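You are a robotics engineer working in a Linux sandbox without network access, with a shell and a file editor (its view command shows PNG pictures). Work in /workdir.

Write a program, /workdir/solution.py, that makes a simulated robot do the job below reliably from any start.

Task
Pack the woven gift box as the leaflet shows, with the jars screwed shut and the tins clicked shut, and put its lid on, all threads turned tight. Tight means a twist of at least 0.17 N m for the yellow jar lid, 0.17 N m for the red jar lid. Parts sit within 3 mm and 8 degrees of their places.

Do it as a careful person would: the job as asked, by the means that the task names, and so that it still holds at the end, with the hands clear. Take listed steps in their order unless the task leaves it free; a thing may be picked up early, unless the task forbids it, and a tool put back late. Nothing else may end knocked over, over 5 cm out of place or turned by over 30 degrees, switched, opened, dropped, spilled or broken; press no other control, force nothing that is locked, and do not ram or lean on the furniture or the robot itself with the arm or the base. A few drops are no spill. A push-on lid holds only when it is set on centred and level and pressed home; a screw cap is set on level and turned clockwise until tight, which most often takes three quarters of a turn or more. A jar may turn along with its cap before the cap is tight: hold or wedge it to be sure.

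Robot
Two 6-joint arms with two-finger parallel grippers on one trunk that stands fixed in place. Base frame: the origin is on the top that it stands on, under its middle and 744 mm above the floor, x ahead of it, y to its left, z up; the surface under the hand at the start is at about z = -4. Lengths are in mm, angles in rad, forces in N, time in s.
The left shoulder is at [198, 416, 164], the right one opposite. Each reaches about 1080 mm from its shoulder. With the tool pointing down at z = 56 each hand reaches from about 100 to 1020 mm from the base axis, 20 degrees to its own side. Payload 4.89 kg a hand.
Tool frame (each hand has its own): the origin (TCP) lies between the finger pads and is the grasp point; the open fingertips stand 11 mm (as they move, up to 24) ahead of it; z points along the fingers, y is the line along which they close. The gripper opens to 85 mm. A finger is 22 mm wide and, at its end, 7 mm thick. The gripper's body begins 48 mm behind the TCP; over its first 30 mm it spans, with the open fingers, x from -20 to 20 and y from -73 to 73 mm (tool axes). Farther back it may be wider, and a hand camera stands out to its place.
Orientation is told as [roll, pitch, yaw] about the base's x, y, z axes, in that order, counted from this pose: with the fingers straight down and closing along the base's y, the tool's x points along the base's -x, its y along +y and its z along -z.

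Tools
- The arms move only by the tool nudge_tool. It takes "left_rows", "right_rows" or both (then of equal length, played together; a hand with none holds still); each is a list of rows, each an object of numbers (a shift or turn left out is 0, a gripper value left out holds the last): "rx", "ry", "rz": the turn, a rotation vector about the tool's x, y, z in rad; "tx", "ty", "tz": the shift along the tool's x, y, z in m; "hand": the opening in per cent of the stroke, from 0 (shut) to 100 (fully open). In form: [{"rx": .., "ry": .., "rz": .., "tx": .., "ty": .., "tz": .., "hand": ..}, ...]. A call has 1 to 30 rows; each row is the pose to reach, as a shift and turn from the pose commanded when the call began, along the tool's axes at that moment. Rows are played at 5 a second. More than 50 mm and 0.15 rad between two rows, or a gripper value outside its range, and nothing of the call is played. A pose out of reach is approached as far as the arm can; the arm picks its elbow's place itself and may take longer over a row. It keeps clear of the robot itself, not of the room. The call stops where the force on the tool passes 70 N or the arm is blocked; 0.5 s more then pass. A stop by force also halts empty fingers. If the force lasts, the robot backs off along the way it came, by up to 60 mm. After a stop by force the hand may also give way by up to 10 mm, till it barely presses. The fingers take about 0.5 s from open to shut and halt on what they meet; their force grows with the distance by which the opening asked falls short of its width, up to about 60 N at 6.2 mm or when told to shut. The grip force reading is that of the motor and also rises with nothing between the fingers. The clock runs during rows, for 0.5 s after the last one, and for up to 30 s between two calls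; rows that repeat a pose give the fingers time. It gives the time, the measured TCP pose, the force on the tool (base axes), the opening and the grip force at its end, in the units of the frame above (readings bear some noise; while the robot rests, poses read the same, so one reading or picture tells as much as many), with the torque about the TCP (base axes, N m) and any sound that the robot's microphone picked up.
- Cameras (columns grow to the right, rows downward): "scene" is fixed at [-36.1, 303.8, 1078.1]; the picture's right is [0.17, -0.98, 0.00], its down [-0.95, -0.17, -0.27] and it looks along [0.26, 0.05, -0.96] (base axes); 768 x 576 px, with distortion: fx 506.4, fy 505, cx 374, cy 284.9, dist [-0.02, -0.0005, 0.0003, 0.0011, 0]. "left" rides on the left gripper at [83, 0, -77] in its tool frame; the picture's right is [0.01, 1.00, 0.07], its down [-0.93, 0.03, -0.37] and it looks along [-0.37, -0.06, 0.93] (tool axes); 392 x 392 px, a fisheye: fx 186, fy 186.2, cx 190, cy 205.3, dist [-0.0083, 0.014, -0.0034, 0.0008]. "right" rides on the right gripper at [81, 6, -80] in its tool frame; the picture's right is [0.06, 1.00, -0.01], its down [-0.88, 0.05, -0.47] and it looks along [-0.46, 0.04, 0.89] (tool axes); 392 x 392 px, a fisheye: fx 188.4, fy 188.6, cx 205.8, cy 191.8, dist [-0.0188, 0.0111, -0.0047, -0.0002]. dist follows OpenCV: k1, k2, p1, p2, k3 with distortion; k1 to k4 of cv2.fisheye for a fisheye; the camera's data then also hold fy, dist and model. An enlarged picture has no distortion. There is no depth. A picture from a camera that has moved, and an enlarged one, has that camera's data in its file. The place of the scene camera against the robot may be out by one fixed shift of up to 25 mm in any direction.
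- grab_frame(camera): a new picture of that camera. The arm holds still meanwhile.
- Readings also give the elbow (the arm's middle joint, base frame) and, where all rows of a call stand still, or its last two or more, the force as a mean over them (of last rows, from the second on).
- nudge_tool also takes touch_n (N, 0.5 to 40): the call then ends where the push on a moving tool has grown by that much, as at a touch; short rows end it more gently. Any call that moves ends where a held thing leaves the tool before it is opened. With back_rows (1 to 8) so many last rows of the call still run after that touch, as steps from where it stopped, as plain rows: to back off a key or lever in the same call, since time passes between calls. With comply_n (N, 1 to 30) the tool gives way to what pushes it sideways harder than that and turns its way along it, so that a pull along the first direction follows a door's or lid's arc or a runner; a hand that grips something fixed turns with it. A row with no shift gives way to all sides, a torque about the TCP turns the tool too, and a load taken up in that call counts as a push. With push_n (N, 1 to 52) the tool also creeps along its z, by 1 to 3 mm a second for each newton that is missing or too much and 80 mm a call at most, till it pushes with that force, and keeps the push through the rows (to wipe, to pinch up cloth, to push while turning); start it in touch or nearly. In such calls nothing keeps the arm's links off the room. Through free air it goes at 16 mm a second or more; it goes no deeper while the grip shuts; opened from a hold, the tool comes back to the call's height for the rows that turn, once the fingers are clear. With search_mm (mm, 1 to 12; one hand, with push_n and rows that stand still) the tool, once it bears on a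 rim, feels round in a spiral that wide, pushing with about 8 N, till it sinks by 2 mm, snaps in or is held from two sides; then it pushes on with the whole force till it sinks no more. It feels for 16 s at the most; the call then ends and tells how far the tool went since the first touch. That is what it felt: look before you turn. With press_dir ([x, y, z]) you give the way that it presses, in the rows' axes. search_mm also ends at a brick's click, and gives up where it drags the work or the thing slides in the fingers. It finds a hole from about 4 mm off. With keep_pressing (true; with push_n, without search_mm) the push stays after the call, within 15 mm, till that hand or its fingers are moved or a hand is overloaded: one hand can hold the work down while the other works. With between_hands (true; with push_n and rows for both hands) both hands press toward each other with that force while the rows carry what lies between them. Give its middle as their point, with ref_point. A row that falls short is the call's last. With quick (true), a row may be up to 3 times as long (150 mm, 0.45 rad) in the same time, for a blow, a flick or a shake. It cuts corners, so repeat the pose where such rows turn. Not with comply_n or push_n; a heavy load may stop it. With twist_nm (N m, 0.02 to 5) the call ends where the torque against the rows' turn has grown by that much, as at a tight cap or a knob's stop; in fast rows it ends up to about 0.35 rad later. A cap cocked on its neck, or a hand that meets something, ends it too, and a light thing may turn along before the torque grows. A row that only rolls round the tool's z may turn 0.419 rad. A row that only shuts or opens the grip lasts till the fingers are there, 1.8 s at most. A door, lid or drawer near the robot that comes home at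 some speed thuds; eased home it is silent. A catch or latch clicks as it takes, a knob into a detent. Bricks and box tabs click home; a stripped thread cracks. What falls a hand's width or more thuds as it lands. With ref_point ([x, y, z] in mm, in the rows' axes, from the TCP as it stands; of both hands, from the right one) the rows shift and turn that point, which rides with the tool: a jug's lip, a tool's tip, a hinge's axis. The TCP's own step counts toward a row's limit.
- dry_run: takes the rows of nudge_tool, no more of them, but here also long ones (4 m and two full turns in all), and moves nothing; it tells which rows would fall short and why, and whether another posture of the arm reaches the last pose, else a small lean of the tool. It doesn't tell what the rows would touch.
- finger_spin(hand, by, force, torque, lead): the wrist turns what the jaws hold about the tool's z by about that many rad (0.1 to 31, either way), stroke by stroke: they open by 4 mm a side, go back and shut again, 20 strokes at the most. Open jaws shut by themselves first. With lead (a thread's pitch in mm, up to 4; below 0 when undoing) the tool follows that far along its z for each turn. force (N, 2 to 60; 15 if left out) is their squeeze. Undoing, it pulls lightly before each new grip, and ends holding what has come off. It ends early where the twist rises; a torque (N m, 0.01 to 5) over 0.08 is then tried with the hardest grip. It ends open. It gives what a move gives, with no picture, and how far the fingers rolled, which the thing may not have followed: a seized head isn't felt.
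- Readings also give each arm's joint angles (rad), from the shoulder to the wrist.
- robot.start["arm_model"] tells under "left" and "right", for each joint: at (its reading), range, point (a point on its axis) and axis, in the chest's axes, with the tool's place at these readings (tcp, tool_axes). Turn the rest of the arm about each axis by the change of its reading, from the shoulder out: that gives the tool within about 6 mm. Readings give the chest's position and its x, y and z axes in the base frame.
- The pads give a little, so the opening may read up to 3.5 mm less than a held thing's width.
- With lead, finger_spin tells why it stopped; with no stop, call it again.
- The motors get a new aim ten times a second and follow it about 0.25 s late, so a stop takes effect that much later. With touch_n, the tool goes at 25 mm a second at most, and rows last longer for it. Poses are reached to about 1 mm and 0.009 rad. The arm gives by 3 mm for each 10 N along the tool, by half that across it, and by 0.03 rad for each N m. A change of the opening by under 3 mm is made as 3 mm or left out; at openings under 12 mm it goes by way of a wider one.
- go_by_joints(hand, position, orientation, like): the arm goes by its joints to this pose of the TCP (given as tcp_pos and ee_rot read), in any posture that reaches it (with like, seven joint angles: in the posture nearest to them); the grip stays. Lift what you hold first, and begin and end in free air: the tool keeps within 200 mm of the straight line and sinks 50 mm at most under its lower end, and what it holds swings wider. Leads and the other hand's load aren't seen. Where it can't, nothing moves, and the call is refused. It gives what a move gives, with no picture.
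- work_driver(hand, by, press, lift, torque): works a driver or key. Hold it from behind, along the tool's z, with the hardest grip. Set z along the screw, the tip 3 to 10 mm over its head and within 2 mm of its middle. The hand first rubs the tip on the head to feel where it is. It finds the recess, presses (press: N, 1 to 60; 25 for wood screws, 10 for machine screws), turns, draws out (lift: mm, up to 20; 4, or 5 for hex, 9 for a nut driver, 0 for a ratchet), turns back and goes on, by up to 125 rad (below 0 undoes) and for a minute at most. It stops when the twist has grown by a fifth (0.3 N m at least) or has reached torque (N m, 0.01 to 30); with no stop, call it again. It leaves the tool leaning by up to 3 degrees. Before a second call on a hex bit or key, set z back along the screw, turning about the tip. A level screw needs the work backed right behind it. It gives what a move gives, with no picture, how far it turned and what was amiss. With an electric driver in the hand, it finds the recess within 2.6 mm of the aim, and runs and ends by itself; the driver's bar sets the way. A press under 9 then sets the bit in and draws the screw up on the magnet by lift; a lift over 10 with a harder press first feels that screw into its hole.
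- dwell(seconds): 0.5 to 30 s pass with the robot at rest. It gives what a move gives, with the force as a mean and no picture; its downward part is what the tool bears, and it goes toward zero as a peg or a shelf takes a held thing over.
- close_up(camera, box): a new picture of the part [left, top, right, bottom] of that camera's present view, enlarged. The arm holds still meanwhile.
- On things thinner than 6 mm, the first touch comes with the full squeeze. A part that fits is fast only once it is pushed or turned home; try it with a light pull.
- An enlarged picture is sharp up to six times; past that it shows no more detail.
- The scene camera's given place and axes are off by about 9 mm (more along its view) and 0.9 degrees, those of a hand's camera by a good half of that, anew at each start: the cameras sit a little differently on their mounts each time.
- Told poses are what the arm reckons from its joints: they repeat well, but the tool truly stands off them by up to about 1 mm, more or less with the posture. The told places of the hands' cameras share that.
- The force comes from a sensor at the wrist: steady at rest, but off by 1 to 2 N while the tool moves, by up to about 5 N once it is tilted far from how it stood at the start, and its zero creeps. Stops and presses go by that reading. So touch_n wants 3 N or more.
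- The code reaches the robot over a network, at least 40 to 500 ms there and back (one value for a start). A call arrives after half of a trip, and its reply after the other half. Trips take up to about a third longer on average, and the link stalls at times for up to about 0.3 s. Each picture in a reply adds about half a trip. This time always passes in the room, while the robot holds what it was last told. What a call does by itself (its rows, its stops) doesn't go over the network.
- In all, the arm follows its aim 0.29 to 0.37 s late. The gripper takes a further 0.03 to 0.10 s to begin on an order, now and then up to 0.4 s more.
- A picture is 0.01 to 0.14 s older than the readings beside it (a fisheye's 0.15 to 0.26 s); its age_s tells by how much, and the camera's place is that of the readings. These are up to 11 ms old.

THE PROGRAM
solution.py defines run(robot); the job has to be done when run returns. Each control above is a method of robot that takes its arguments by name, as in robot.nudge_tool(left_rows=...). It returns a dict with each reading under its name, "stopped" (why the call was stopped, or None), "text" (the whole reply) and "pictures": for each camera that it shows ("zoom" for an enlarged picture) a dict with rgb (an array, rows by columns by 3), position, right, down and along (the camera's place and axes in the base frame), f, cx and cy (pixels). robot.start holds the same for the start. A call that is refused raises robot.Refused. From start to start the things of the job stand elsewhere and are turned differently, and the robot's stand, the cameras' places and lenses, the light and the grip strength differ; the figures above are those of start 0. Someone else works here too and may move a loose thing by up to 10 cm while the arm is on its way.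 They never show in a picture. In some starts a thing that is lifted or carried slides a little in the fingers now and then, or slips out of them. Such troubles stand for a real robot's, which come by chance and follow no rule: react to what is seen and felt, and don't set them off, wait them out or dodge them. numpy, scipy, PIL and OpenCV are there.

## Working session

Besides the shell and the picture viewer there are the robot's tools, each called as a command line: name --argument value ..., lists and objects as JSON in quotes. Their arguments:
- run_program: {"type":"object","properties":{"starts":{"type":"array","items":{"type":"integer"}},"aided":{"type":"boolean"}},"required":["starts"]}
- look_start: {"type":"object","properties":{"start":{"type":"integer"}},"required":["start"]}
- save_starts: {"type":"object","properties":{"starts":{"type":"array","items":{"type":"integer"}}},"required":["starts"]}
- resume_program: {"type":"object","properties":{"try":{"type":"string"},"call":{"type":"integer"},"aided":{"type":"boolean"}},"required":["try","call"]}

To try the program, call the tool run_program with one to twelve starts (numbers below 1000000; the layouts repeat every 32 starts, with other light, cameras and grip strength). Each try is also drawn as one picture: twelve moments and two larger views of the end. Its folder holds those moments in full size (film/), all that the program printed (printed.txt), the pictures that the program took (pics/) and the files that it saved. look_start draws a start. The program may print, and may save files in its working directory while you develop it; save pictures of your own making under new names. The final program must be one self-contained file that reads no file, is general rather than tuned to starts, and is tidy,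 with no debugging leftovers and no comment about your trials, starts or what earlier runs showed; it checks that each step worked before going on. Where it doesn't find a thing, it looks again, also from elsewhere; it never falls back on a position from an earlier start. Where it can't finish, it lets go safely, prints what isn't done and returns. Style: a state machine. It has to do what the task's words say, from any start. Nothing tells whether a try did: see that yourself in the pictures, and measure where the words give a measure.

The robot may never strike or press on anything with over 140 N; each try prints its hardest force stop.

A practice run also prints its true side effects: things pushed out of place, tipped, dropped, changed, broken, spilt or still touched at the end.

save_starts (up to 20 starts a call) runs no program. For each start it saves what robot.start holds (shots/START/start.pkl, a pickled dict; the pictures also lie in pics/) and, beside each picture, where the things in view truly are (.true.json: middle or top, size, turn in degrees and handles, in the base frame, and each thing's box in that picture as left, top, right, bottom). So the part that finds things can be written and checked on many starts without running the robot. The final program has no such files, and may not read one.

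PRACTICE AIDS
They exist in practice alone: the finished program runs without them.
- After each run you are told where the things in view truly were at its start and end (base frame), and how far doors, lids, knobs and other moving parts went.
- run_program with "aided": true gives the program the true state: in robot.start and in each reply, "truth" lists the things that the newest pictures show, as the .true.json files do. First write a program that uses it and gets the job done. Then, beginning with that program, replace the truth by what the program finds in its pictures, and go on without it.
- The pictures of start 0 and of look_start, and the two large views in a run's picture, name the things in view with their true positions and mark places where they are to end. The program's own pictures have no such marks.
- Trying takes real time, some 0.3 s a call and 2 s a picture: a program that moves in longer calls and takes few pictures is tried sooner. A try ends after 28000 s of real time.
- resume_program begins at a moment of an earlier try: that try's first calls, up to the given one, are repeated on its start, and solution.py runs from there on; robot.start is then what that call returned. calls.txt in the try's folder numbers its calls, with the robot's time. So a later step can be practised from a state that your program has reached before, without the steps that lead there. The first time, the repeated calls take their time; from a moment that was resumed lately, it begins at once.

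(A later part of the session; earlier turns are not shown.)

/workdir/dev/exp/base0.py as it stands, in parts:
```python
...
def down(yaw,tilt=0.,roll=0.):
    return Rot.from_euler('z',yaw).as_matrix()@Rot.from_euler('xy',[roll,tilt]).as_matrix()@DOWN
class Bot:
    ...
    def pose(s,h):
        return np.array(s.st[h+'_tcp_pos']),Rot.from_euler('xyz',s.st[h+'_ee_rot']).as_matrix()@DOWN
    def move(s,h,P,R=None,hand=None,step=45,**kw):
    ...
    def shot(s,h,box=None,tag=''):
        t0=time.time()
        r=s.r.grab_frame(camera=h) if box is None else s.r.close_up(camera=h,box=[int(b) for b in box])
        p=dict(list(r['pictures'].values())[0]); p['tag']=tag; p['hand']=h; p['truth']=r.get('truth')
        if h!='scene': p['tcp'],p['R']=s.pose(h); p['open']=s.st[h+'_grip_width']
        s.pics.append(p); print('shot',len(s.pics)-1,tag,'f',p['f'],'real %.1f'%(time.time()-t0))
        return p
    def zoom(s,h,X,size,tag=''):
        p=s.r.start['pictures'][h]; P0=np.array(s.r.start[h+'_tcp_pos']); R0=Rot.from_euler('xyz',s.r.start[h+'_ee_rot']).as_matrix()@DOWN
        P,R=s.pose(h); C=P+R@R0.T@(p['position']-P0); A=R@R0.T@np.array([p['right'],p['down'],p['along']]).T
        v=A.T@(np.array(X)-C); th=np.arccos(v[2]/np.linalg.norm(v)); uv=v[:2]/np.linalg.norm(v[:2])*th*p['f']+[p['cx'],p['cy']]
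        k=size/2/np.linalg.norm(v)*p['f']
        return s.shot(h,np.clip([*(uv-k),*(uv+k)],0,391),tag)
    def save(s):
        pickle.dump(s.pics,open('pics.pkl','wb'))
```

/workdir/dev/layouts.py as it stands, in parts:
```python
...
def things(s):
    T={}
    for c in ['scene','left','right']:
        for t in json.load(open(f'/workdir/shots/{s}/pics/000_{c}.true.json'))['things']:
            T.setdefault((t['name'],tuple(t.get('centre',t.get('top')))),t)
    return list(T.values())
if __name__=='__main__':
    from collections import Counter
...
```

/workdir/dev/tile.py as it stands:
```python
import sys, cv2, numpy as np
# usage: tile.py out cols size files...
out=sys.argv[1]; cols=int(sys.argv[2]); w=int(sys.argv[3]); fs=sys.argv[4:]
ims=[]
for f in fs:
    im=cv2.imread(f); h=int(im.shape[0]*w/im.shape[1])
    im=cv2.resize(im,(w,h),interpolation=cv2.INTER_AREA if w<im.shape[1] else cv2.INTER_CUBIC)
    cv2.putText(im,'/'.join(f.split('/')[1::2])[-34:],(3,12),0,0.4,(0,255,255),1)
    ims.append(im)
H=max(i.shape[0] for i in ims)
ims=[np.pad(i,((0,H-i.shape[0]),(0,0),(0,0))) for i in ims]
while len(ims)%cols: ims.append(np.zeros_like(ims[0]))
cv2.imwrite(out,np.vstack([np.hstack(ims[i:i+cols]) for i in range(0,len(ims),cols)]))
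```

```bash
cd /workdir; d=$(ls -d runs/* | tail -1); cat $d/log.txt
```

```text
{'tx': 0} 1 {} [428.8, 453.3, 329.1] [0.0, -0.002, -0.004] 0.9
{'tx': 0} 1 {} [428.9, 453.3, 329.1] [0.0, -0.002, -0.004] 1.9
{'tx': 0} 1 {} [428.9, 453.3, 329.1] [0.0, -0.002, -0.004] 3.0
{'tx': 0.0002} 1 {} [428.9, 453.3, 329.1] [0.0, -0.002, -0.004] 4.0
{'tx': 0.0002} 1 {} [428.8, 453.3, 329.1] [0.0, -0.002, -0.004] 4.9
{'tx': 0.0002} 1 {} [428.8, 453.3, 329.1] [0.0, -0.002, -0.004] 5.9
{'tx': 0.0002} 1 {} [427.4, 453.6, 329.0] [0.0, -0.002, -0.004] 6.9
{'tx': 0.0002} 1 {} [427.4, 453.6, 329.0] [0.0, -0.002, -0.004] 7.9
{'tx': 0.0002} 1 {} [427.4, 453.6, 329.1] [0.0, -0.002, -0.004] 8.9
{'tx': 0.0002} 1 {} [427.5, 453.7, 329.1] [0.0, -0.002, -0.004] 9.9
{'tx': 0.0002} 1 {} [427.4, 453.6, 329.0] [0.0, -0.002, -0.004] 10.9
{'tx': 0.0002} 1 {} [427.4, 453.6, 329.1] [0.0, -0.002, -0.004] 11.9
{'tx': 0.0002} 1 {} [427.4, 453.6, 329.0] [0.0, -0.002, -0.004] 12.9
{'tx': 0.0002} 1 {} [427.5, 453.6, 329.1] [0.0, -0.002, -0.004] 13.9
{'tx': 0.0002} 1 {} [426.1, 453.5, 328.9] [0.0, -0.002, -0.004] 14.9
{'tx': 0} 1 {} [426.1, 453.5, 328.9] [0.0, -0.002, -0.004] 15.9
{'tx': 0} 1 {} [426.1, 453.5, 328.9] [0.0, -0.002, -0.004] 16.9
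{'tx': 0} 1 {} [426.1, 453.5, 328.9] [0.0, -0.002, -0.004] 17.9
{'rz': 0.002} 1 {} [426.1, 453.5, 328.9] [0.0, -0.002, -0.004] 18.9
{'rz': 0.002} 1 {} [426.1, 453.5, 328.9] [0.0, -0.002, -0.004] 19.9
{'rz': 0.002} 1 {} [426.1, 453.5, 328.9] [0.0, -0.002, -0.012] 20.9
{'rz': 0.002} 1 {} [426.1, 453.5, 328.9] [0.0, -0.002, -0.012] 21.9
{'rz': 0.002} 1 {} [426.1, 453.5, 328.9] [0.0, -0.002, -0.012] 22.9
{'rz': 0.002} 1 {} [426.1, 453.5, 328.9] [0.0, -0.002, -0.012] 23.9
{'rz': 0.002} 1 {} [426.1, 453.5, 328.9] [0.0, -0.002, -0.012] 24.9
{'rz': 0.002} 1 {} [426.1, 453.5, 328.8] [0.0, -0.002, -0.021] 25.9
{'rz': 0.002} 1 {} [426.1, 453.5, 328.8] [0.0, -0.002, -0.021] 26.9
{'rz': 0.002} 1 {} [426.1, 453.5, 328.8] [0.0, -0.002, -0.021] 27.9
{'rx': 0.002} 1 {} [426.1, 453.5, 328.8] [0.0, -0.002, -0.021] 28.9
{'rx': 0.002} 1 {} [426.1, 453.5, 328.8] [0.0, -0.002, -0.021] 29.9
{'rx': 0.002} 1 {} [426.1, 453.5, 328.8] [0.0, -0.002, -0.021] 30.9
{'rx': 0.002} 1 {} [426.0, 453.7, 328.8] [-0.012, -0.002, -0.021] 31.9
{'rx': 0.002} 1 {} [426.1, 453.6, 328.8] [-0.012, -0.002, -0.021] 32.9
{'rx': 0.002} 1 {} [426.1, 453.6, 328.8] [-0.012, -0.002, -0.021] 33.9
{'tz': 0.01} 1 {} [426.3, 453.5, 318.9] [-0.012, -0.002, -0.021] 34.9
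{'tz': 0.01} 1 {} [426.2, 453.6, 309.5] [-0.012, -0.002, -0.021] 35.9
{'tz': 0.01} 1 {} [426.2, 453.7, 298.8] [-0.012, -0.002, -0.021] 36.9
{'tz': 0.01} 1 {} [426.6, 452.7, 289.3] [-0.012, -0.002, -0.021] 37.9
{'tz': 0.01} 1 {} [426.5, 452.8, 279.3] [-0.012, -0.002, -0.021] 38.9
{'tz': 0.01} 1 {} [426.6, 453.1, 269.5] [-0.012, -0.002, -0.021] 39.9
{'tz': -0.01} 3 {} [426.6, 452.9, 279.1] [-0.012, -0.002, -0.021] 41.3
{'tz': -0.01} 3 {} [426.3, 453.0, 288.6] [-0.012, -0.002, -0.021] 42.7
{'tz': -0.01} 3 {} [426.2, 452.9, 299.0] [-0.012, -0.002, -0.021] 44.1
{'tz': -0.01} 3 {} [426.2, 452.8, 308.6] [-0.012, -0.002, -0.021] 45.5
{'tz': -0.01} 3 {} [426.9, 453.4, 319.1] [-0.012, -0.002, -0.021] 46.9
{'tz': -0.01} 3 {} [426.4, 453.2, 328.6] [-0.012, -0.002, -0.021] 48.3
{'tz': 0.01} 1 {'touch_n': 5} [426.8, 453.4, 319.0] [-0.012, -0.002, -0.021] 49.5
{'tz': 0.01} 1 {'touch_n': 5} [426.6, 453.5, 308.6] [-0.012, -0.002, -0.021] 50.7
{'tz': 0.01} 1 {'touch_n': 5} [426.6, 453.4, 299.4] [-0.012, -0.002, -0.021] 51.9
{'tz': 0.01} 1 {'touch_n': 5} [426.6, 453.4, 289.2] [-0.012, -0.002, -0.021] 53.1
{'tz': -0.01} 10 {} [426.4, 453.2, 298.7] [-0.012, -0.002, -0.021] 55.9
{'tz': -0.01} 10 {} [426.3, 453.4, 308.9] [-0.012, -0.002, -0.021] 58.7
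{'tz': -0.01} 10 {} [426.3, 453.3, 318.5] [-0.012, -0.002, -0.021] 61.5
{'tz': -0.01} 10 {} [426.4, 453.9, 329.0] [-0.012, -0.002, -0.021] 64.3
{'hand': 50} 1 {} [426.4, 453.8, 328.9] [-0.012, -0.002, -0.021] 65.7
{'hand': 60} 1 {} [426.3, 453.8, 328.9] [-0.012, -0.002, -0.021] 66.9
{'hand': 70} 1 {} [426.3, 453.8, 328.9] [-0.012, -0.002, -0.021] 68.3
```

```bash
cd /workdir
cat > dev/exp/e3.py <<'EOF'
import sys
def aim(b,h,X,dist,yaw,tilt):
    """camera looks at X from dist, along a ray tilted by tilt from vertical in the yaw direction; hand tilt keeps the target off the fingers"""
    R=down(yaw,-max(tilt-0.35,0) if tilt>=0 else -tilt)
    d=np.array([np.sin(tilt)*np.cos(yaw),np.sin(tilt)*np.sin(yaw),-np.cos(tilt)])
    C=np.array(X)-dist*d
    P=C-R@np.array([82,0,-78])
    b.move(h,P,R)
def run(robot):
    sys.stdout=open('log.txt','w',buffering=1)
    b=Bot(robot); T={t['name']:t for t in robot.start['truth']}
    c=np.array(T['woven gift box']['centre'])
    for h,o,park,ys in (('right','left',[450,550,350],1),('left','right',[450,-450,350],-1)):
        b.move(o,park,down(0))
        for yaw,tilt,z in ((0,0,250),(0,-.3,180),(0,.3,200),(1.2,0,150),(1.2,.3,250),(2.4,0,250),(2.4,-.3,150),(3.1,0.3,180),(1.5,0,200),(0,0,130),(-1.3,0,150),(-1.3,.3,250),(0,0,300)):
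            b.move(h,[c[0]+60,c[1],z],down(yaw*ys,tilt)); b.shot(h,[80,40,312,272],'cal'); b.zoom(h,c,260,'box')
    # the right hand seen by the left camera
    h='left'
    b.move(h,[400,200,300],down(-1.57,-1.2))
    for yaw in (0,1.571):
        b.move('right',[400,-80,290],down(yaw))
        for w in (85,42,0):
            b.move('right',[400,-80,290],down(yaw),hand=w)
            p=b.zoom(h,[400,-80,350],260,'hand'); p['other']=b.pose('right')
            p=b.zoom(h,[400,-80,300],120,'hand'); p['other']=b.pose('right')
        p=b.shot(h,[40,0,352,312],'arm'); p['other']=b.pose('right'); p['q']=b.st['right_joint angles']
    b.move('right',[450,-450,350],down(0),hand=85)
    b.move(h,[400,100,300],down(-1.57))
    for n in ('yellow turmeric jar','red ginger jar','green fingerroot tin','blue galangal tin','purple tea carton','white tea carton','red jar lid','green tin lid','woven lid','long divider'):
        X=np.array(T[n]['centre']); size=max(T[n]['size'])*1.35
        yaw=np.arctan2(X[1]-420,X[0]-60)+0.3
        top=X.copy(); top[2]=T[n]['foot_top_z'][1]
        aim(b,h,top,215-top[2],yaw,0); b.zoom(h,top,T[n]['size'][0]*1.5,n)
        aim(b,h,X,290,yaw,1.0); b.zoom(h,X,size,n)
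    X=np.array(T['long divider']['centre'])
    aim(b,h,X,250,-0.3,0.75); b.zoom(h,X,200,'div'); b.zoom(h,X+[0,60,0],70,'div')
    aim(b,h,X,290,-1.5,1.0); b.zoom(h,X-[30,0,0],130,'div')
    aim(b,h,c,300,-1.57,1.0); b.zoom(h,c,220,'boxs'); b.zoom(h,c+[60,90,0],80,'boxs'); b.zoom(h,c+[0,-90,10],60,'boxs')
    for d in ([0,90,25],[60,30,25],[60,90,25]):
        aim(b,h,c+d,170,-1.57,0); b.zoom(h,c+d,60,'boxt')
    b.move(h,[400,100,300],down(0))
    b.save()
EOF
cat dev/exp/base0.py dev/exp/e3.py > solution.py
```

```text
(no output)
```

run_program --starts '[21]' --aided true

```text
start 21: the program ran to its end; ended at 162 s after 161 calls; force stops 0; side effects: none; picture: runs/007_start21/film.png
truly, at the start (base frame, mm): woven gift box middle [271.0, 20.0, 18.0], turned -90.0 degrees; woven lid middle [377.0, -248.0, 37.0], turned -97.0 degrees; long divider middle [449.0, 5.0, 19.0], turned 93.0 degrees; short divider middle [376.0, 1.0, 19.0], turned 93.0 degrees; short divider middle [413.0, 3.0, 19.0], turned 93.0 degrees; yellow turmeric jar middle [188.0, 256.0, 30.0], turned -124.0 degrees; red ginger jar middle [273.0, 211.0, 30.0], turned -102.0 degrees; green fingerroot tin middle [112.0, -5.0, 30.0], turned -86.0 degrees; blue galangal tin middle [115.0, 90.0, 30.0], turned -57.0 degrees; white tea carton middle [251.0, -124.0, 32.0], turned -53.0 degrees; purple tea carton middle [377.0, 233.0, 32.0], turned 91.0 degrees; yellow jar lid middle [198.0, 411.0, 0.0], turned -79.0 degrees; red jar lid middle [128.0, -83.0, 0.0], turned -21.0 degrees; green tin lid middle [429.0, 384.0, 0.0], turned 46.0 degrees; blue tin lid middle [277.0, 365.0, 0.0], turned 71.0 degrees; leaflet middle [581.0, 17.0, 126.0], turned -88.0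 degrees
truly, at the end (base frame, mm): woven gift box middle [271.0, 20.0, 18.0], turned -90.0 degrees; woven lid middle [377.0, -248.0, 37.0], turned -97.0 degrees; long divider middle [449.0, 5.0, 19.0], turned 93.0 degrees; short divider middle [376.0, 1.0, 19.0], turned 93.0 degrees; short divider middle [413.0, 3.0, 19.0], turned 93.0 degrees; yellow turmeric jar middle [188.0, 256.0, 30.0], turned -124.0 degrees; red ginger jar middle [273.0, 211.0, 30.0], turned -102.0 degrees; green fingerroot tin middle [112.0, -5.0, 30.0], turned -86.0 degrees; blue galangal tin middle [115.0, 90.0, 30.0], turned -57.0 degrees; white tea carton middle [251.0, -124.0, 32.0], turned -53.0 degrees; purple tea carton middle [377.0, 233.0, 32.0], turned 91.0 degrees; yellow jar lid middle [198.0, 411.0, 0.0], turned -79.0 degrees; red jar lid middle [128.0, -83.0, 0.0], turned -21.0 degrees; green tin lid middle [429.0, 384.0, 0.0], turned 46.0 degrees; blue tin lid middle [277.0, 365.0, 0.0], turned 71.0 degrees; leaflet middle [581.0, 17.0, 126.0], turned -88.0 degrees
```

```bash
cd /workdir; grep -v "None F" runs/007_start21/log.txt | grep -v ^shot | cut -c1-200; cat > dev/cal0.py <<'EOF'
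import numpy as np, cv2, pickle, itertools
from scipy.spatial.transform import Rotation as Rot
from scipy.optimize import least_squares
from scipy.sparse import coo_matrix
from scipy.sparse.csgraph import connected_components
HALF=0.5
class Pic:
    def __init__(s,p,fix=np.zeros(6)):
        s.d=p; s.rgb=p['rgb']; s.f=p['f']; s.c=np.array([p['cx'],p['cy']])-HALF
        s.C0=np.array(p['position']); s.A0=Rot.from_matrix(np.array([p['right'],p['down'],p['along']]).T).as_matrix(); s.set(fix)
    def set(s,fix):
        s.C=s.C0+s.A0@fix[:3]; s.A=s.A0@Rot.from_rotvec(fix[3:6]).as_matrix(); return s
    def project(s,X):
        v=(np.asarray(X)-s.C)@s.A; return v[...,:2]/v[...,2:]*s.f+s.c
    def local(s,uv):
        v=np.concatenate([(np.asarray(uv)-s.c)/s.f,np.ones(np.shape(uv)[:-1]+(1,))],-1); return v/np.linalg.norm(v,axis=-1,keepdims=True)
    def rays(s,uv): return s.local(uv)@s.A.T
    def plane(s,o,u,v,ur,vr,res):
        a,b=np.meshgrid(np.arange(ur[0],ur[1],res),np.arange(vr[1],vr[0],-res))
        uv=s.project(np.array(o)+a[...,None]*np.array(u)+b[...,None]*np.array(v)).astype(np.float32)
        return cv2.remap(s.rgb,uv[...,0],uv[...,1],cv2.INTER_CUBIC)
def calibrate(P,verbose=True):
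    sift=cv2.SIFT_create(contrastThreshold=0.015,enable_precise_upscale=True)
    F=[sift.detectAndCompute(cv2.cvtColor(p.rgb,cv2.COLOR_RGB2GRAY),None) for p in P]
    loc=[p.local(np.array([k.pt for k in f[0]])) for p,f in zip(P,F)]
    off=np.cumsum([0]+[len(l) for l in loc]); E=[]
    for i,j in itertools.combinations(range(len(P)),2):
        m=np.array([(a.queryIdx,a.trainIdx) for a,b in cv2.BFMatcher().knnMatch(F[i][1],F[j][1],k=2) if a.distance<0.75*b.distance]).reshape(-1,2).astype(int)
        a=loc[i][m[:,0]]@P[i].A0.T; b=loc[j][m[:,1]]@P[j].A0.T; d=P[j].C0-P[i].C0
        n=np.cross(a,b); nn=np.linalg.norm(n,axis=1)+1e-9
        gap=np.abs(n@d)/nn; t=np.einsum('ij,ij->i',np.cross(d,b),n)/nn**2
        ok=(gap<35)&(t>170)&(t<900)
        E.append(m[ok]+[off[i],off[j]])
    E=np.vstack(E); N=off[-1]
    lab=connected_components(coo_matrix((np.ones(len(E)),E.T),shape=(N,N)),directed=False)[1]
    view=np.repeat(np.arange(len(P)),np.diff(off)); L=np.vstack(loc)
    C0=np.array([p.C0 for p in P]); A0=np.array([p.A0 for p in P])
    keep=np.ones(N,bool); x=np.zeros(6)
    for thr in (0.02,0.006,0.004,0.003,0.003):
        keep&=np.bincount(lab,keep,N)[lab]>=2
        tr=np.unique(lab[keep],return_inverse=True)[1]; v=view[keep]; l=L[keep]
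        def res(x,pts=False):
            C=(C0+A0@x[:3])[v]; d=np.einsum('nij,nj->ni',(A0@Rot.from_rotvec(x[3:]).as_matrix())[v],l)
            M=np.eye(3)-d[:,:,None]*d[:,None,:]
            H=np.zeros((tr.max()+1,3,3)); g=np.zeros((tr.max()+1,3)); np.add.at(H,tr,M); np.add.at(g,tr,np.einsum('nij,nj->ni',M,C))
            X=np.linalg.solve(H+1e-9*np.eye(3),g[...,None])[...,0]
            if pts: return X
            w=X[tr]-C; return (w/np.linalg.norm(w,axis=1,keepdims=True)-d).ravel()
        s=least_squares(res,x,loss='soft_l1',f_scale=thr/4,x_scale=[1,1,1,.003,.003,.003]); x=s.x
        e=np.linalg.norm(s.fun.reshape(-1,3),axis=1); keep[np.flatnonzero(keep)[e>thr]]=False
    sd=np.sqrt(np.diag(np.linalg.inv(s.jac.T@s.jac)))*np.sqrt(np.mean(e**2))
    if verbose: print(len(P),'views',keep.sum(),'obs',tr.max(),'tracks rms %.4f'%np.sqrt(np.mean(e**2)),np.round(x[:3],2),np.round(x[3:]*1000,1),'sd',np.round(sd[:3],2),np.round(sd[3:]*1000,2))
    return x,res(x,True)
if __name__=='__main__':
    D=pickle.load(open('runs/007_start21/pics.pkl','rb')); out={}
    for h in ('left','right'):
        cal=[Pic(p) for p in D if p['hand']==h and p['tag']=='cal']; box=[Pic(p) for p in D if p['hand']==h and p['tag']=='box']
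        for P in (cal,box,cal[::2],cal[1::2],cal[:6],cal[6:],cal+box): out[h]=calibrate(P)[0]
    pickle.dump(out,open('runs/007_start21/fix.pkl','wb'))
EOF
time python3 dev/cal0.py
python3 - <<'EOF'
import pickle,cv2,numpy as np
D=pickle.load(open('/workdir/runs/007_start21/pics.pkl','rb'))
def sheet(idx,cols,name,w=392):
    ims=[]
    for i in idx:
        im=cv2.resize(D[i]['rgb'][::-1,::-1,::-1],(w,w),interpolation=cv2.INTER_AREA); cv2.putText(im,str(i),(3,14),0,.5,(0,255,255),1); ims.append(im)
    while len(ims)%cols: ims.append(ims[0]*0)
    cv2.imwrite(name,np.vstack([np.hstack(ims[i:i+cols]) for i in range(0,len(ims),cols)]))
sheet(range(52,66),5,'/workdir/v/a.png',300); sheet(range(66,len(D)),6,'/workdir/v/b.png',260)
EOF
```

```text
13 views 2719 obs 916 tracks rms 0.0013 [-2.17  4.47 -4.65] [ 5.1 -5.  -0.4] sd [0.07 0.09 0.11] [0.24 0.2  0.35]
13 views 1916 obs 615 tracks rms 0.0012 [-2.12  4.34 -5.32] [ 3.6 -5.5  1.1] sd [0.09 0.12 0.12] [0.31 0.27 0.44]
7 views 1235 obs 489 tracks rms 0.0012 [-2.28  4.66 -4.37] [ 4.8 -4.1 -1. ] sd [0.15 0.21 0.21] [0.56 0.47 0.64]
6 views 933 obs 389 tracks rms 0.0010 [-1.83  4.3  -4.83] [ 5.3 -6.1  1. ] sd [0.1  0.11 0.17] [0.36 0.3  0.57]
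6 views 883 obs 351 tracks rms 0.0012 [-2.12  4.91 -4.81] [ 4.7 -4.8 -1.5] sd [0.14 0.21 0.21] [0.55 0.41 0.58]
7 views 949 obs 377 tracks rms 0.0011 [-1.76  4.05 -4.24] [ 4.7 -6.4  1.2] sd [0.11 0.14 0.19] [0.36 0.33 0.6 ]
26 views 4661 obs 1337 tracks rms 0.0013 [-2.11  4.41 -4.98] [ 4.5 -5.2  0.2] sd [0.06 0.07 0.09] [0.19 0.17 0.29]
13 views 2716 obs 911 tracks rms 0.0014 [-0.69  3.02 -0.86] [ 2.2 -7.2 -4.5] sd [0.09 0.1  0.14] [0.28 0.27 0.41]
13 views 2122 obs 672 tracks rms 0.0012 [-1.4   2.67  1.89] [ 3.5 -6.  -2.6] sd [0.08 0.12 0.11] [0.29 0.25 0.41]
7 views 1425 obs 525 tracks rms 0.0011 [-0.78  4.4  -2.05] [ 3.9 -7.  -4.7] sd [0.13 0.17 0.17] [0.47 0.42 0.5 ]
6 views 833 obs 352 tracks rms 0.0012 [-1.24  2.05  0.59] [  3.4  -5.  -10.3] sd [0.13 0.15 0.18] [0.51 0.44 0.7 ]
6 views 1090 obs 423 tracks rms 0.0011 [-0.97  4.37 -2.42] [ 4.7 -5.7 -7.3] sd [0.13 0.17 0.19] [0.46 0.38 0.52]
7 views 771 obs 296 tracks rms 0.0012 [-0.55  2.24  1.16] [ 1.8 -8.7  0.7] sd [0.12 0.17 0.23] [0.43 0.41 0.7 ]
26 views 4693 obs 1337 tracks rms 0.0583 [-1.09  2.82  0.77] [ 3.1 -6.5 -3.6] sd [2.64 3.36 4.07] [ 8.71  8.25 13.27]
real	0m11.830s
user	0m20.460s
sys	0m0.941s
```

View /workdir/v/a.png

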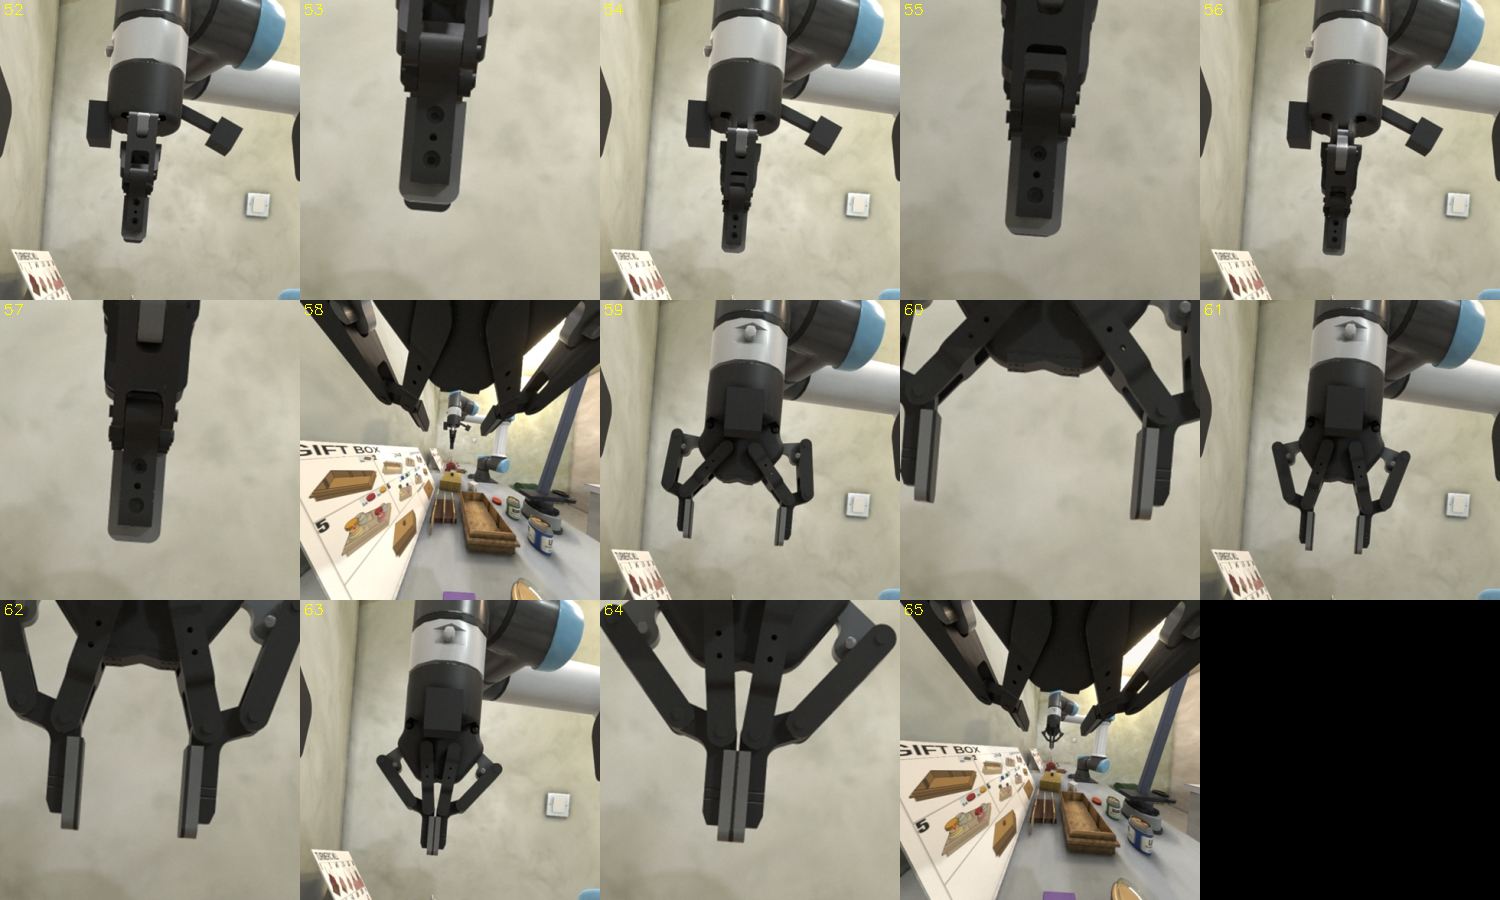

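View /workdir/v/b.png

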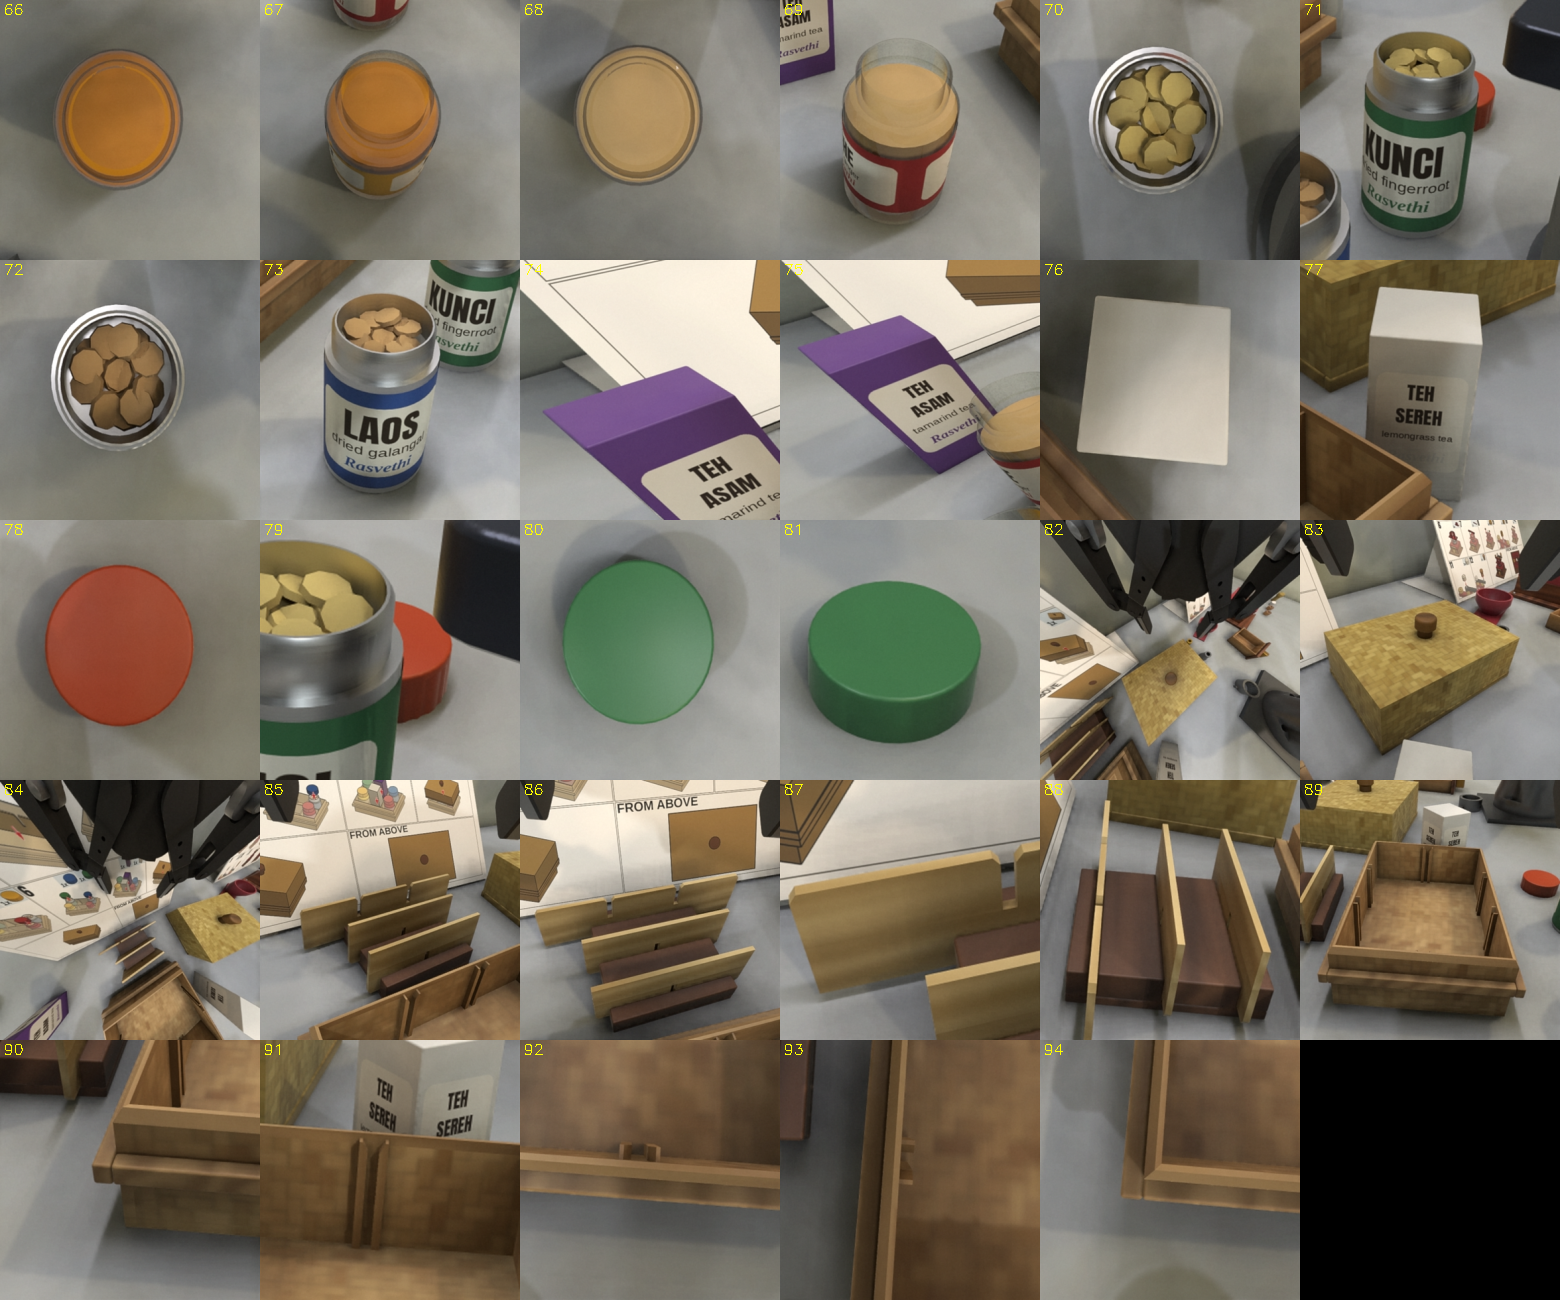

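```bash
cd /workdir; cat > dev/cal1.py <<'EOF'
from cal0 import *
import cal0
D=pickle.load(open('runs/007_start21/pics.pkl','rb'))
g=lambda im: cv2.GaussianBlur(cv2.cvtColor(im,cv2.COLOR_RGB2GRAY).astype(np.float32),(0,0),1)
for i in list(range(0,52,2))[::2]+[52,54,59,85+1]:
    a,b=Pic(D[i]),Pic(D[i+1])
    if a.f>b.f: a,b=b,a
    u,v=np.meshgrid(np.arange(392.),np.arange(392.))
    w=cv2.remap(a.rgb,((u-b.c[0])/b.f*a.f+a.c[0]).astype('f'),((v-b.c[1])/b.f*a.f+a.c[1]).astype('f'),cv2.INTER_CUBIC)
    m=cv2.erode((w.sum(2)>0).astype('uint8'),np.ones((15,15)))
    cc,W=cv2.findTransformECC(g(b.rgb),g(w),np.eye(2,3,dtype='f'),cv2.MOTION_TRANSLATION,(3,100,1e-6),m,5)
    print(i,a.f,b.f,np.round(W[:,2],2),round(cc,3),np.round(a.C0-b.C0,1),a.d['age_s'])
EOF
python3 dev/cal1.py
cat > dev/cal2.py <<'EOF'
from cal0 import *
import inspect, cal0
src=inspect.getsource(calibrate)
src=src[:src.index("    keep=np.ones")]+'''
    return lab,view,L,C0,A0
'''
exec(src)
D=pickle.load(open('runs/007_start21/pics.pkl','rb'))
for h in ('left','right'):
    P=[Pic(p) for p in D if p['hand']==h and p['tag'] in('cal','box')]
    lab,view,L,C0,A0=calibrate(P); N=len(lab); K=len(P)//2; st=np.arange(len(P))//2
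    keep=np.ones(N,bool); x=np.zeros(6+6*K)
    for thr in (0.02,0.006,0.003,0.002):
        pair=np.unique(np.c_[lab,view//2][keep],axis=0); keep&=np.bincount(pair[:,0],minlength=N)[lab]>=3
        tr=np.unique(lab[keep],return_inverse=True)[1]; v=view[keep]; l=L[keep]
        def res(x):
            e=x[6:].reshape(K,6)[st]
            C=(C0+A0@x[:3]+e[:,:3])[v]; d=np.einsum('nij,nj->ni',(Rot.from_rotvec(e[:,3:]/1000).as_matrix()@A0@Rot.from_rotvec(x[3:6]/1000).as_matrix())[v],l)
            M=np.eye(3)-d[:,:,None]*d[:,None,:]
            H=np.zeros((tr.max()+1,3,3)); g=np.zeros((tr.max()+1,3)); np.add.at(H,tr,M); np.add.at(g,tr,np.einsum('nij,nj->ni',M,C))
            X=np.linalg.solve(H+1e-9*np.eye(3),g[...,None])[...,0]
            w=X[tr]-C; return np.r_[(w/np.linalg.norm(w,axis=1,keepdims=True)-d).ravel(),(x[6:].reshape(K,6)*0.0007/[.5,.5,.5,1,1,1]).ravel()]
        s=least_squares(res,x,loss='soft_l1',f_scale=thr/3,max_nfev=8); x=s.x
        e=np.linalg.norm(s.fun[:-6*K].reshape(-1,3),axis=1); keep[np.flatnonzero(keep)[e>thr]]=False
    print(h,keep.sum(),np.sqrt(np.mean(e**2)),np.round(x[:6],2)); print(np.round(x[6:].reshape(K,6).T,2))
EOF
python3 -c "
import numpy as np,sys; np.set_printoptions(linewidth=200,suppress=True); sys.path.insert(0,'dev'); exec(open('dev/cal2.py').read())"
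```

```text
0 225.8 332.0 [0.29 0.18] 0.996 [-0.2  0.1  0. ] 0.225
4 225.8 331.2 [-0.46 -1.84] 0.993 [-0.1  0.   0. ] 0.234
8 225.8 437.2 [ 0.65 -0.95] 0.996 [ 0.  -0.1 -0.1] 0.234
12 225.8 259.6 [-0.04  0.23] 0.999 [ 0.   0.1 -0.3] 0.248
16 225.8 315.1 [0.06 0.25] 0.997 [-0.1  0.   0. ] 0.249
20 140.4 225.8 [0.2  0.15] 0.998 [0. 0. 0.] 0.23
24 225.8 403.4 [-0.37 -0.06] 0.992 [-0.1 -0.3  0. ] 0.227
28 91.4 212.8 [0.5  0.23] 0.995 [-0.1  0.   0. ] 0.191
32 212.5 212.8 [-0.08  0.09] 0.999 [-0.1  0.   0. ] 0.215
36 212.8 431.7 [0.4  0.32] 0.992 [ 0.  -0.1  0. ] 0.201
40 212.8 306.1 [0.05 0.1 ] 0.998 [0. 0. 0.] 0.201
44 91.4 212.8 [0.37 0.38] 0.991 [0.  0.1 0. ] 0.193
48 212.8 433.6 [0.33 0.68] 0.994 [-0.1 -0.1  0. ] 0.213
52 506.4 1211.0 [0.13 0.71] 0.998 [0. 0. 0.] 0.198
54 506.4 1193.8 [0.19 0.8 ] 0.998 [0. 0. 0.] 0.213
59 506.4 1193.8 [0.24 0.52] 0.998 [0. 0. 0.] 0.218
86 426.1 1249.9 [-1.18  2.3 ] 0.996 [ 0.  -0.1  0.1] 0.224
left 2680 0.0013175282781520202 [-2.12  3.93 -4.03  3.78 -5.19  0.32]
[[-0.37 -0.08  0.13 -0.02  0.03 -0.01  0.19 -0.28  0.18  0.1   0.27 -0.15 -0.03]
 [-0.36 -0.36  0.01  0.15  0.37  0.16 -0.19  0.34 -0.92  0.32 -0.12 -0.17  0.4 ]
 [ 0.39  0.45 -0.43 -0.13 -0.38 -0.07 -0.31  0.1   0.26  0.21 -0.02 -0.29  0.21]
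 [ 1.87  1.12  0.31 -0.39 -2.84  0.03  0.25 -0.98  2.94 -1.01  0.25  0.18 -0.75]
 [-0.43  1.91 -0.15 -0.29 -0.25  0.19  0.58 -0.72 -0.13  0.19  0.35 -1.21  0.33]
 [ 0.23  0.03  0.26 -0.37  0.66 -0.12 -1.16  0.46 -1.9   0.15  0.47 -0.03  0.1 ]]
right 2727 0.0013226552342030687 [-1.34  2.32  2.15  3.55 -6.   -3.25]
[[-0.06  0.16  0.47 -0.26  0.08 -0.11  0.24  0.21 -0.3  -0.54 -0.05  0.36 -0.2 ]
 [ 0.21 -0.   -0.45  0.19 -0.37 -0.    0.04  0.14  0.44  0.06  0.42 -0.52 -0.33]
 [ 0.18  0.27  0.53 -0.32 -0.42  0.01 -0.2  -0.17  0.18  0.14 -0.24 -0.11  0.21]
 [-0.58 -0.89  2.6  -0.04  3.4  -0.77 -1.67 -0.06 -1.4   1.94 -1.77  0.78  0.68]
 [ 0.58  3.55 -1.12  0.03 -1.05 -0.41 -0.02  0.64 -0.5  -0.63  0.27  0.97 -0.76]
 [-0.13 -0.38  1.58  0.4   1.06  0.37  0.23 -0.45 -0.07 -0.24 -0.37 -0.41 -0.69]]
```

```bash
cd /workdir; cat > dev/meas.py <<'EOF'
from cal0 import *
D=pickle.load(open('runs/007_start21/pics.pkl','rb'))
fix=np.array([-2.12,4.34,-5.0,.0036,-.0055,.001])
def grid(p,o,u,v,ur,vr,res,step=10,gain=1.0):
    im=p.plane(o,u,v,ur,vr,res)[:,:,::-1]; im=(255*(im/255.)**gain).astype('uint8').copy(); ov=im.copy()
    for a in range(int(np.ceil(ur[0]/step))*step,int(ur[1]),step):
        x=int(round((a-ur[0])/res)); cv2.line(ov,(x,0),(x,2000),(255,255,0),1); cv2.putText(im,str(a),(x+1,10),0,.33,(0,0,255),1)
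    for a in range(int(np.ceil(vr[0]/step))*step,int(vr[1]),step):
        y=int(round((vr[1]-a)/res)); cv2.line(ov,(0,y),(2000,y),(255,255,0),1); cv2.putText(im,str(a),(0,y-1),0,.33,(0,0,255),1)
    return cv2.addWeighted(im,.75,ov,.25,0)
def row(ims):
    H=max(i.shape[0] for i in ims); return np.hstack([np.pad(i,((0,H-i.shape[0]),(0,4),(0,0))) for i in ims])
def col(ims):
    H=max(i.shape[1] for i in ims); return np.vstack([np.pad(i,((0,4),(0,H-i.shape[1]),(0,0))) for i in ims])
if __name__=='__main__':
    ims=[]
    for i,ax,ur,vr,res,st in ((54,0,(-80,130),(-30,200),.5,20),(59,1,(-90,90),(-30,200),.5,20),(61,1,(-90,90),(-30,200),.5,20),(62,1,(-60,60),(-30,70),.22,10)):
        p=Pic(D[i],fix); P,R=D[i]['other']
        ims.append(grid(p,P,R[:,ax],-R[:,2],ur,vr,res,st,.6))
    c=np.array([271,20,-8.])
    b=[grid(Pic(D[92],fix),c+[0,0,54],[1,0,0],[0,1,0],(-15,15),(80,110),.08,2),grid(Pic(D[93],fix),c+[0,0,54],[1,0,0],[0,1,0],(50,80),(15,45),.08,2),grid(Pic(D[94],fix),c+[0,0,54],[1,0,0],[0,1,0],(50,80),(80,110),.08,2),grid(Pic(D[91],fix),c+[0,-87,0],[1,0,0],[0,0,1],(-20,20),(0,60),.16,5)]
    cv2.imwrite('v/a.png',col([row(ims),row(b)]))
EOF
python3 dev/meas.py
```

```text
(no output)
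```

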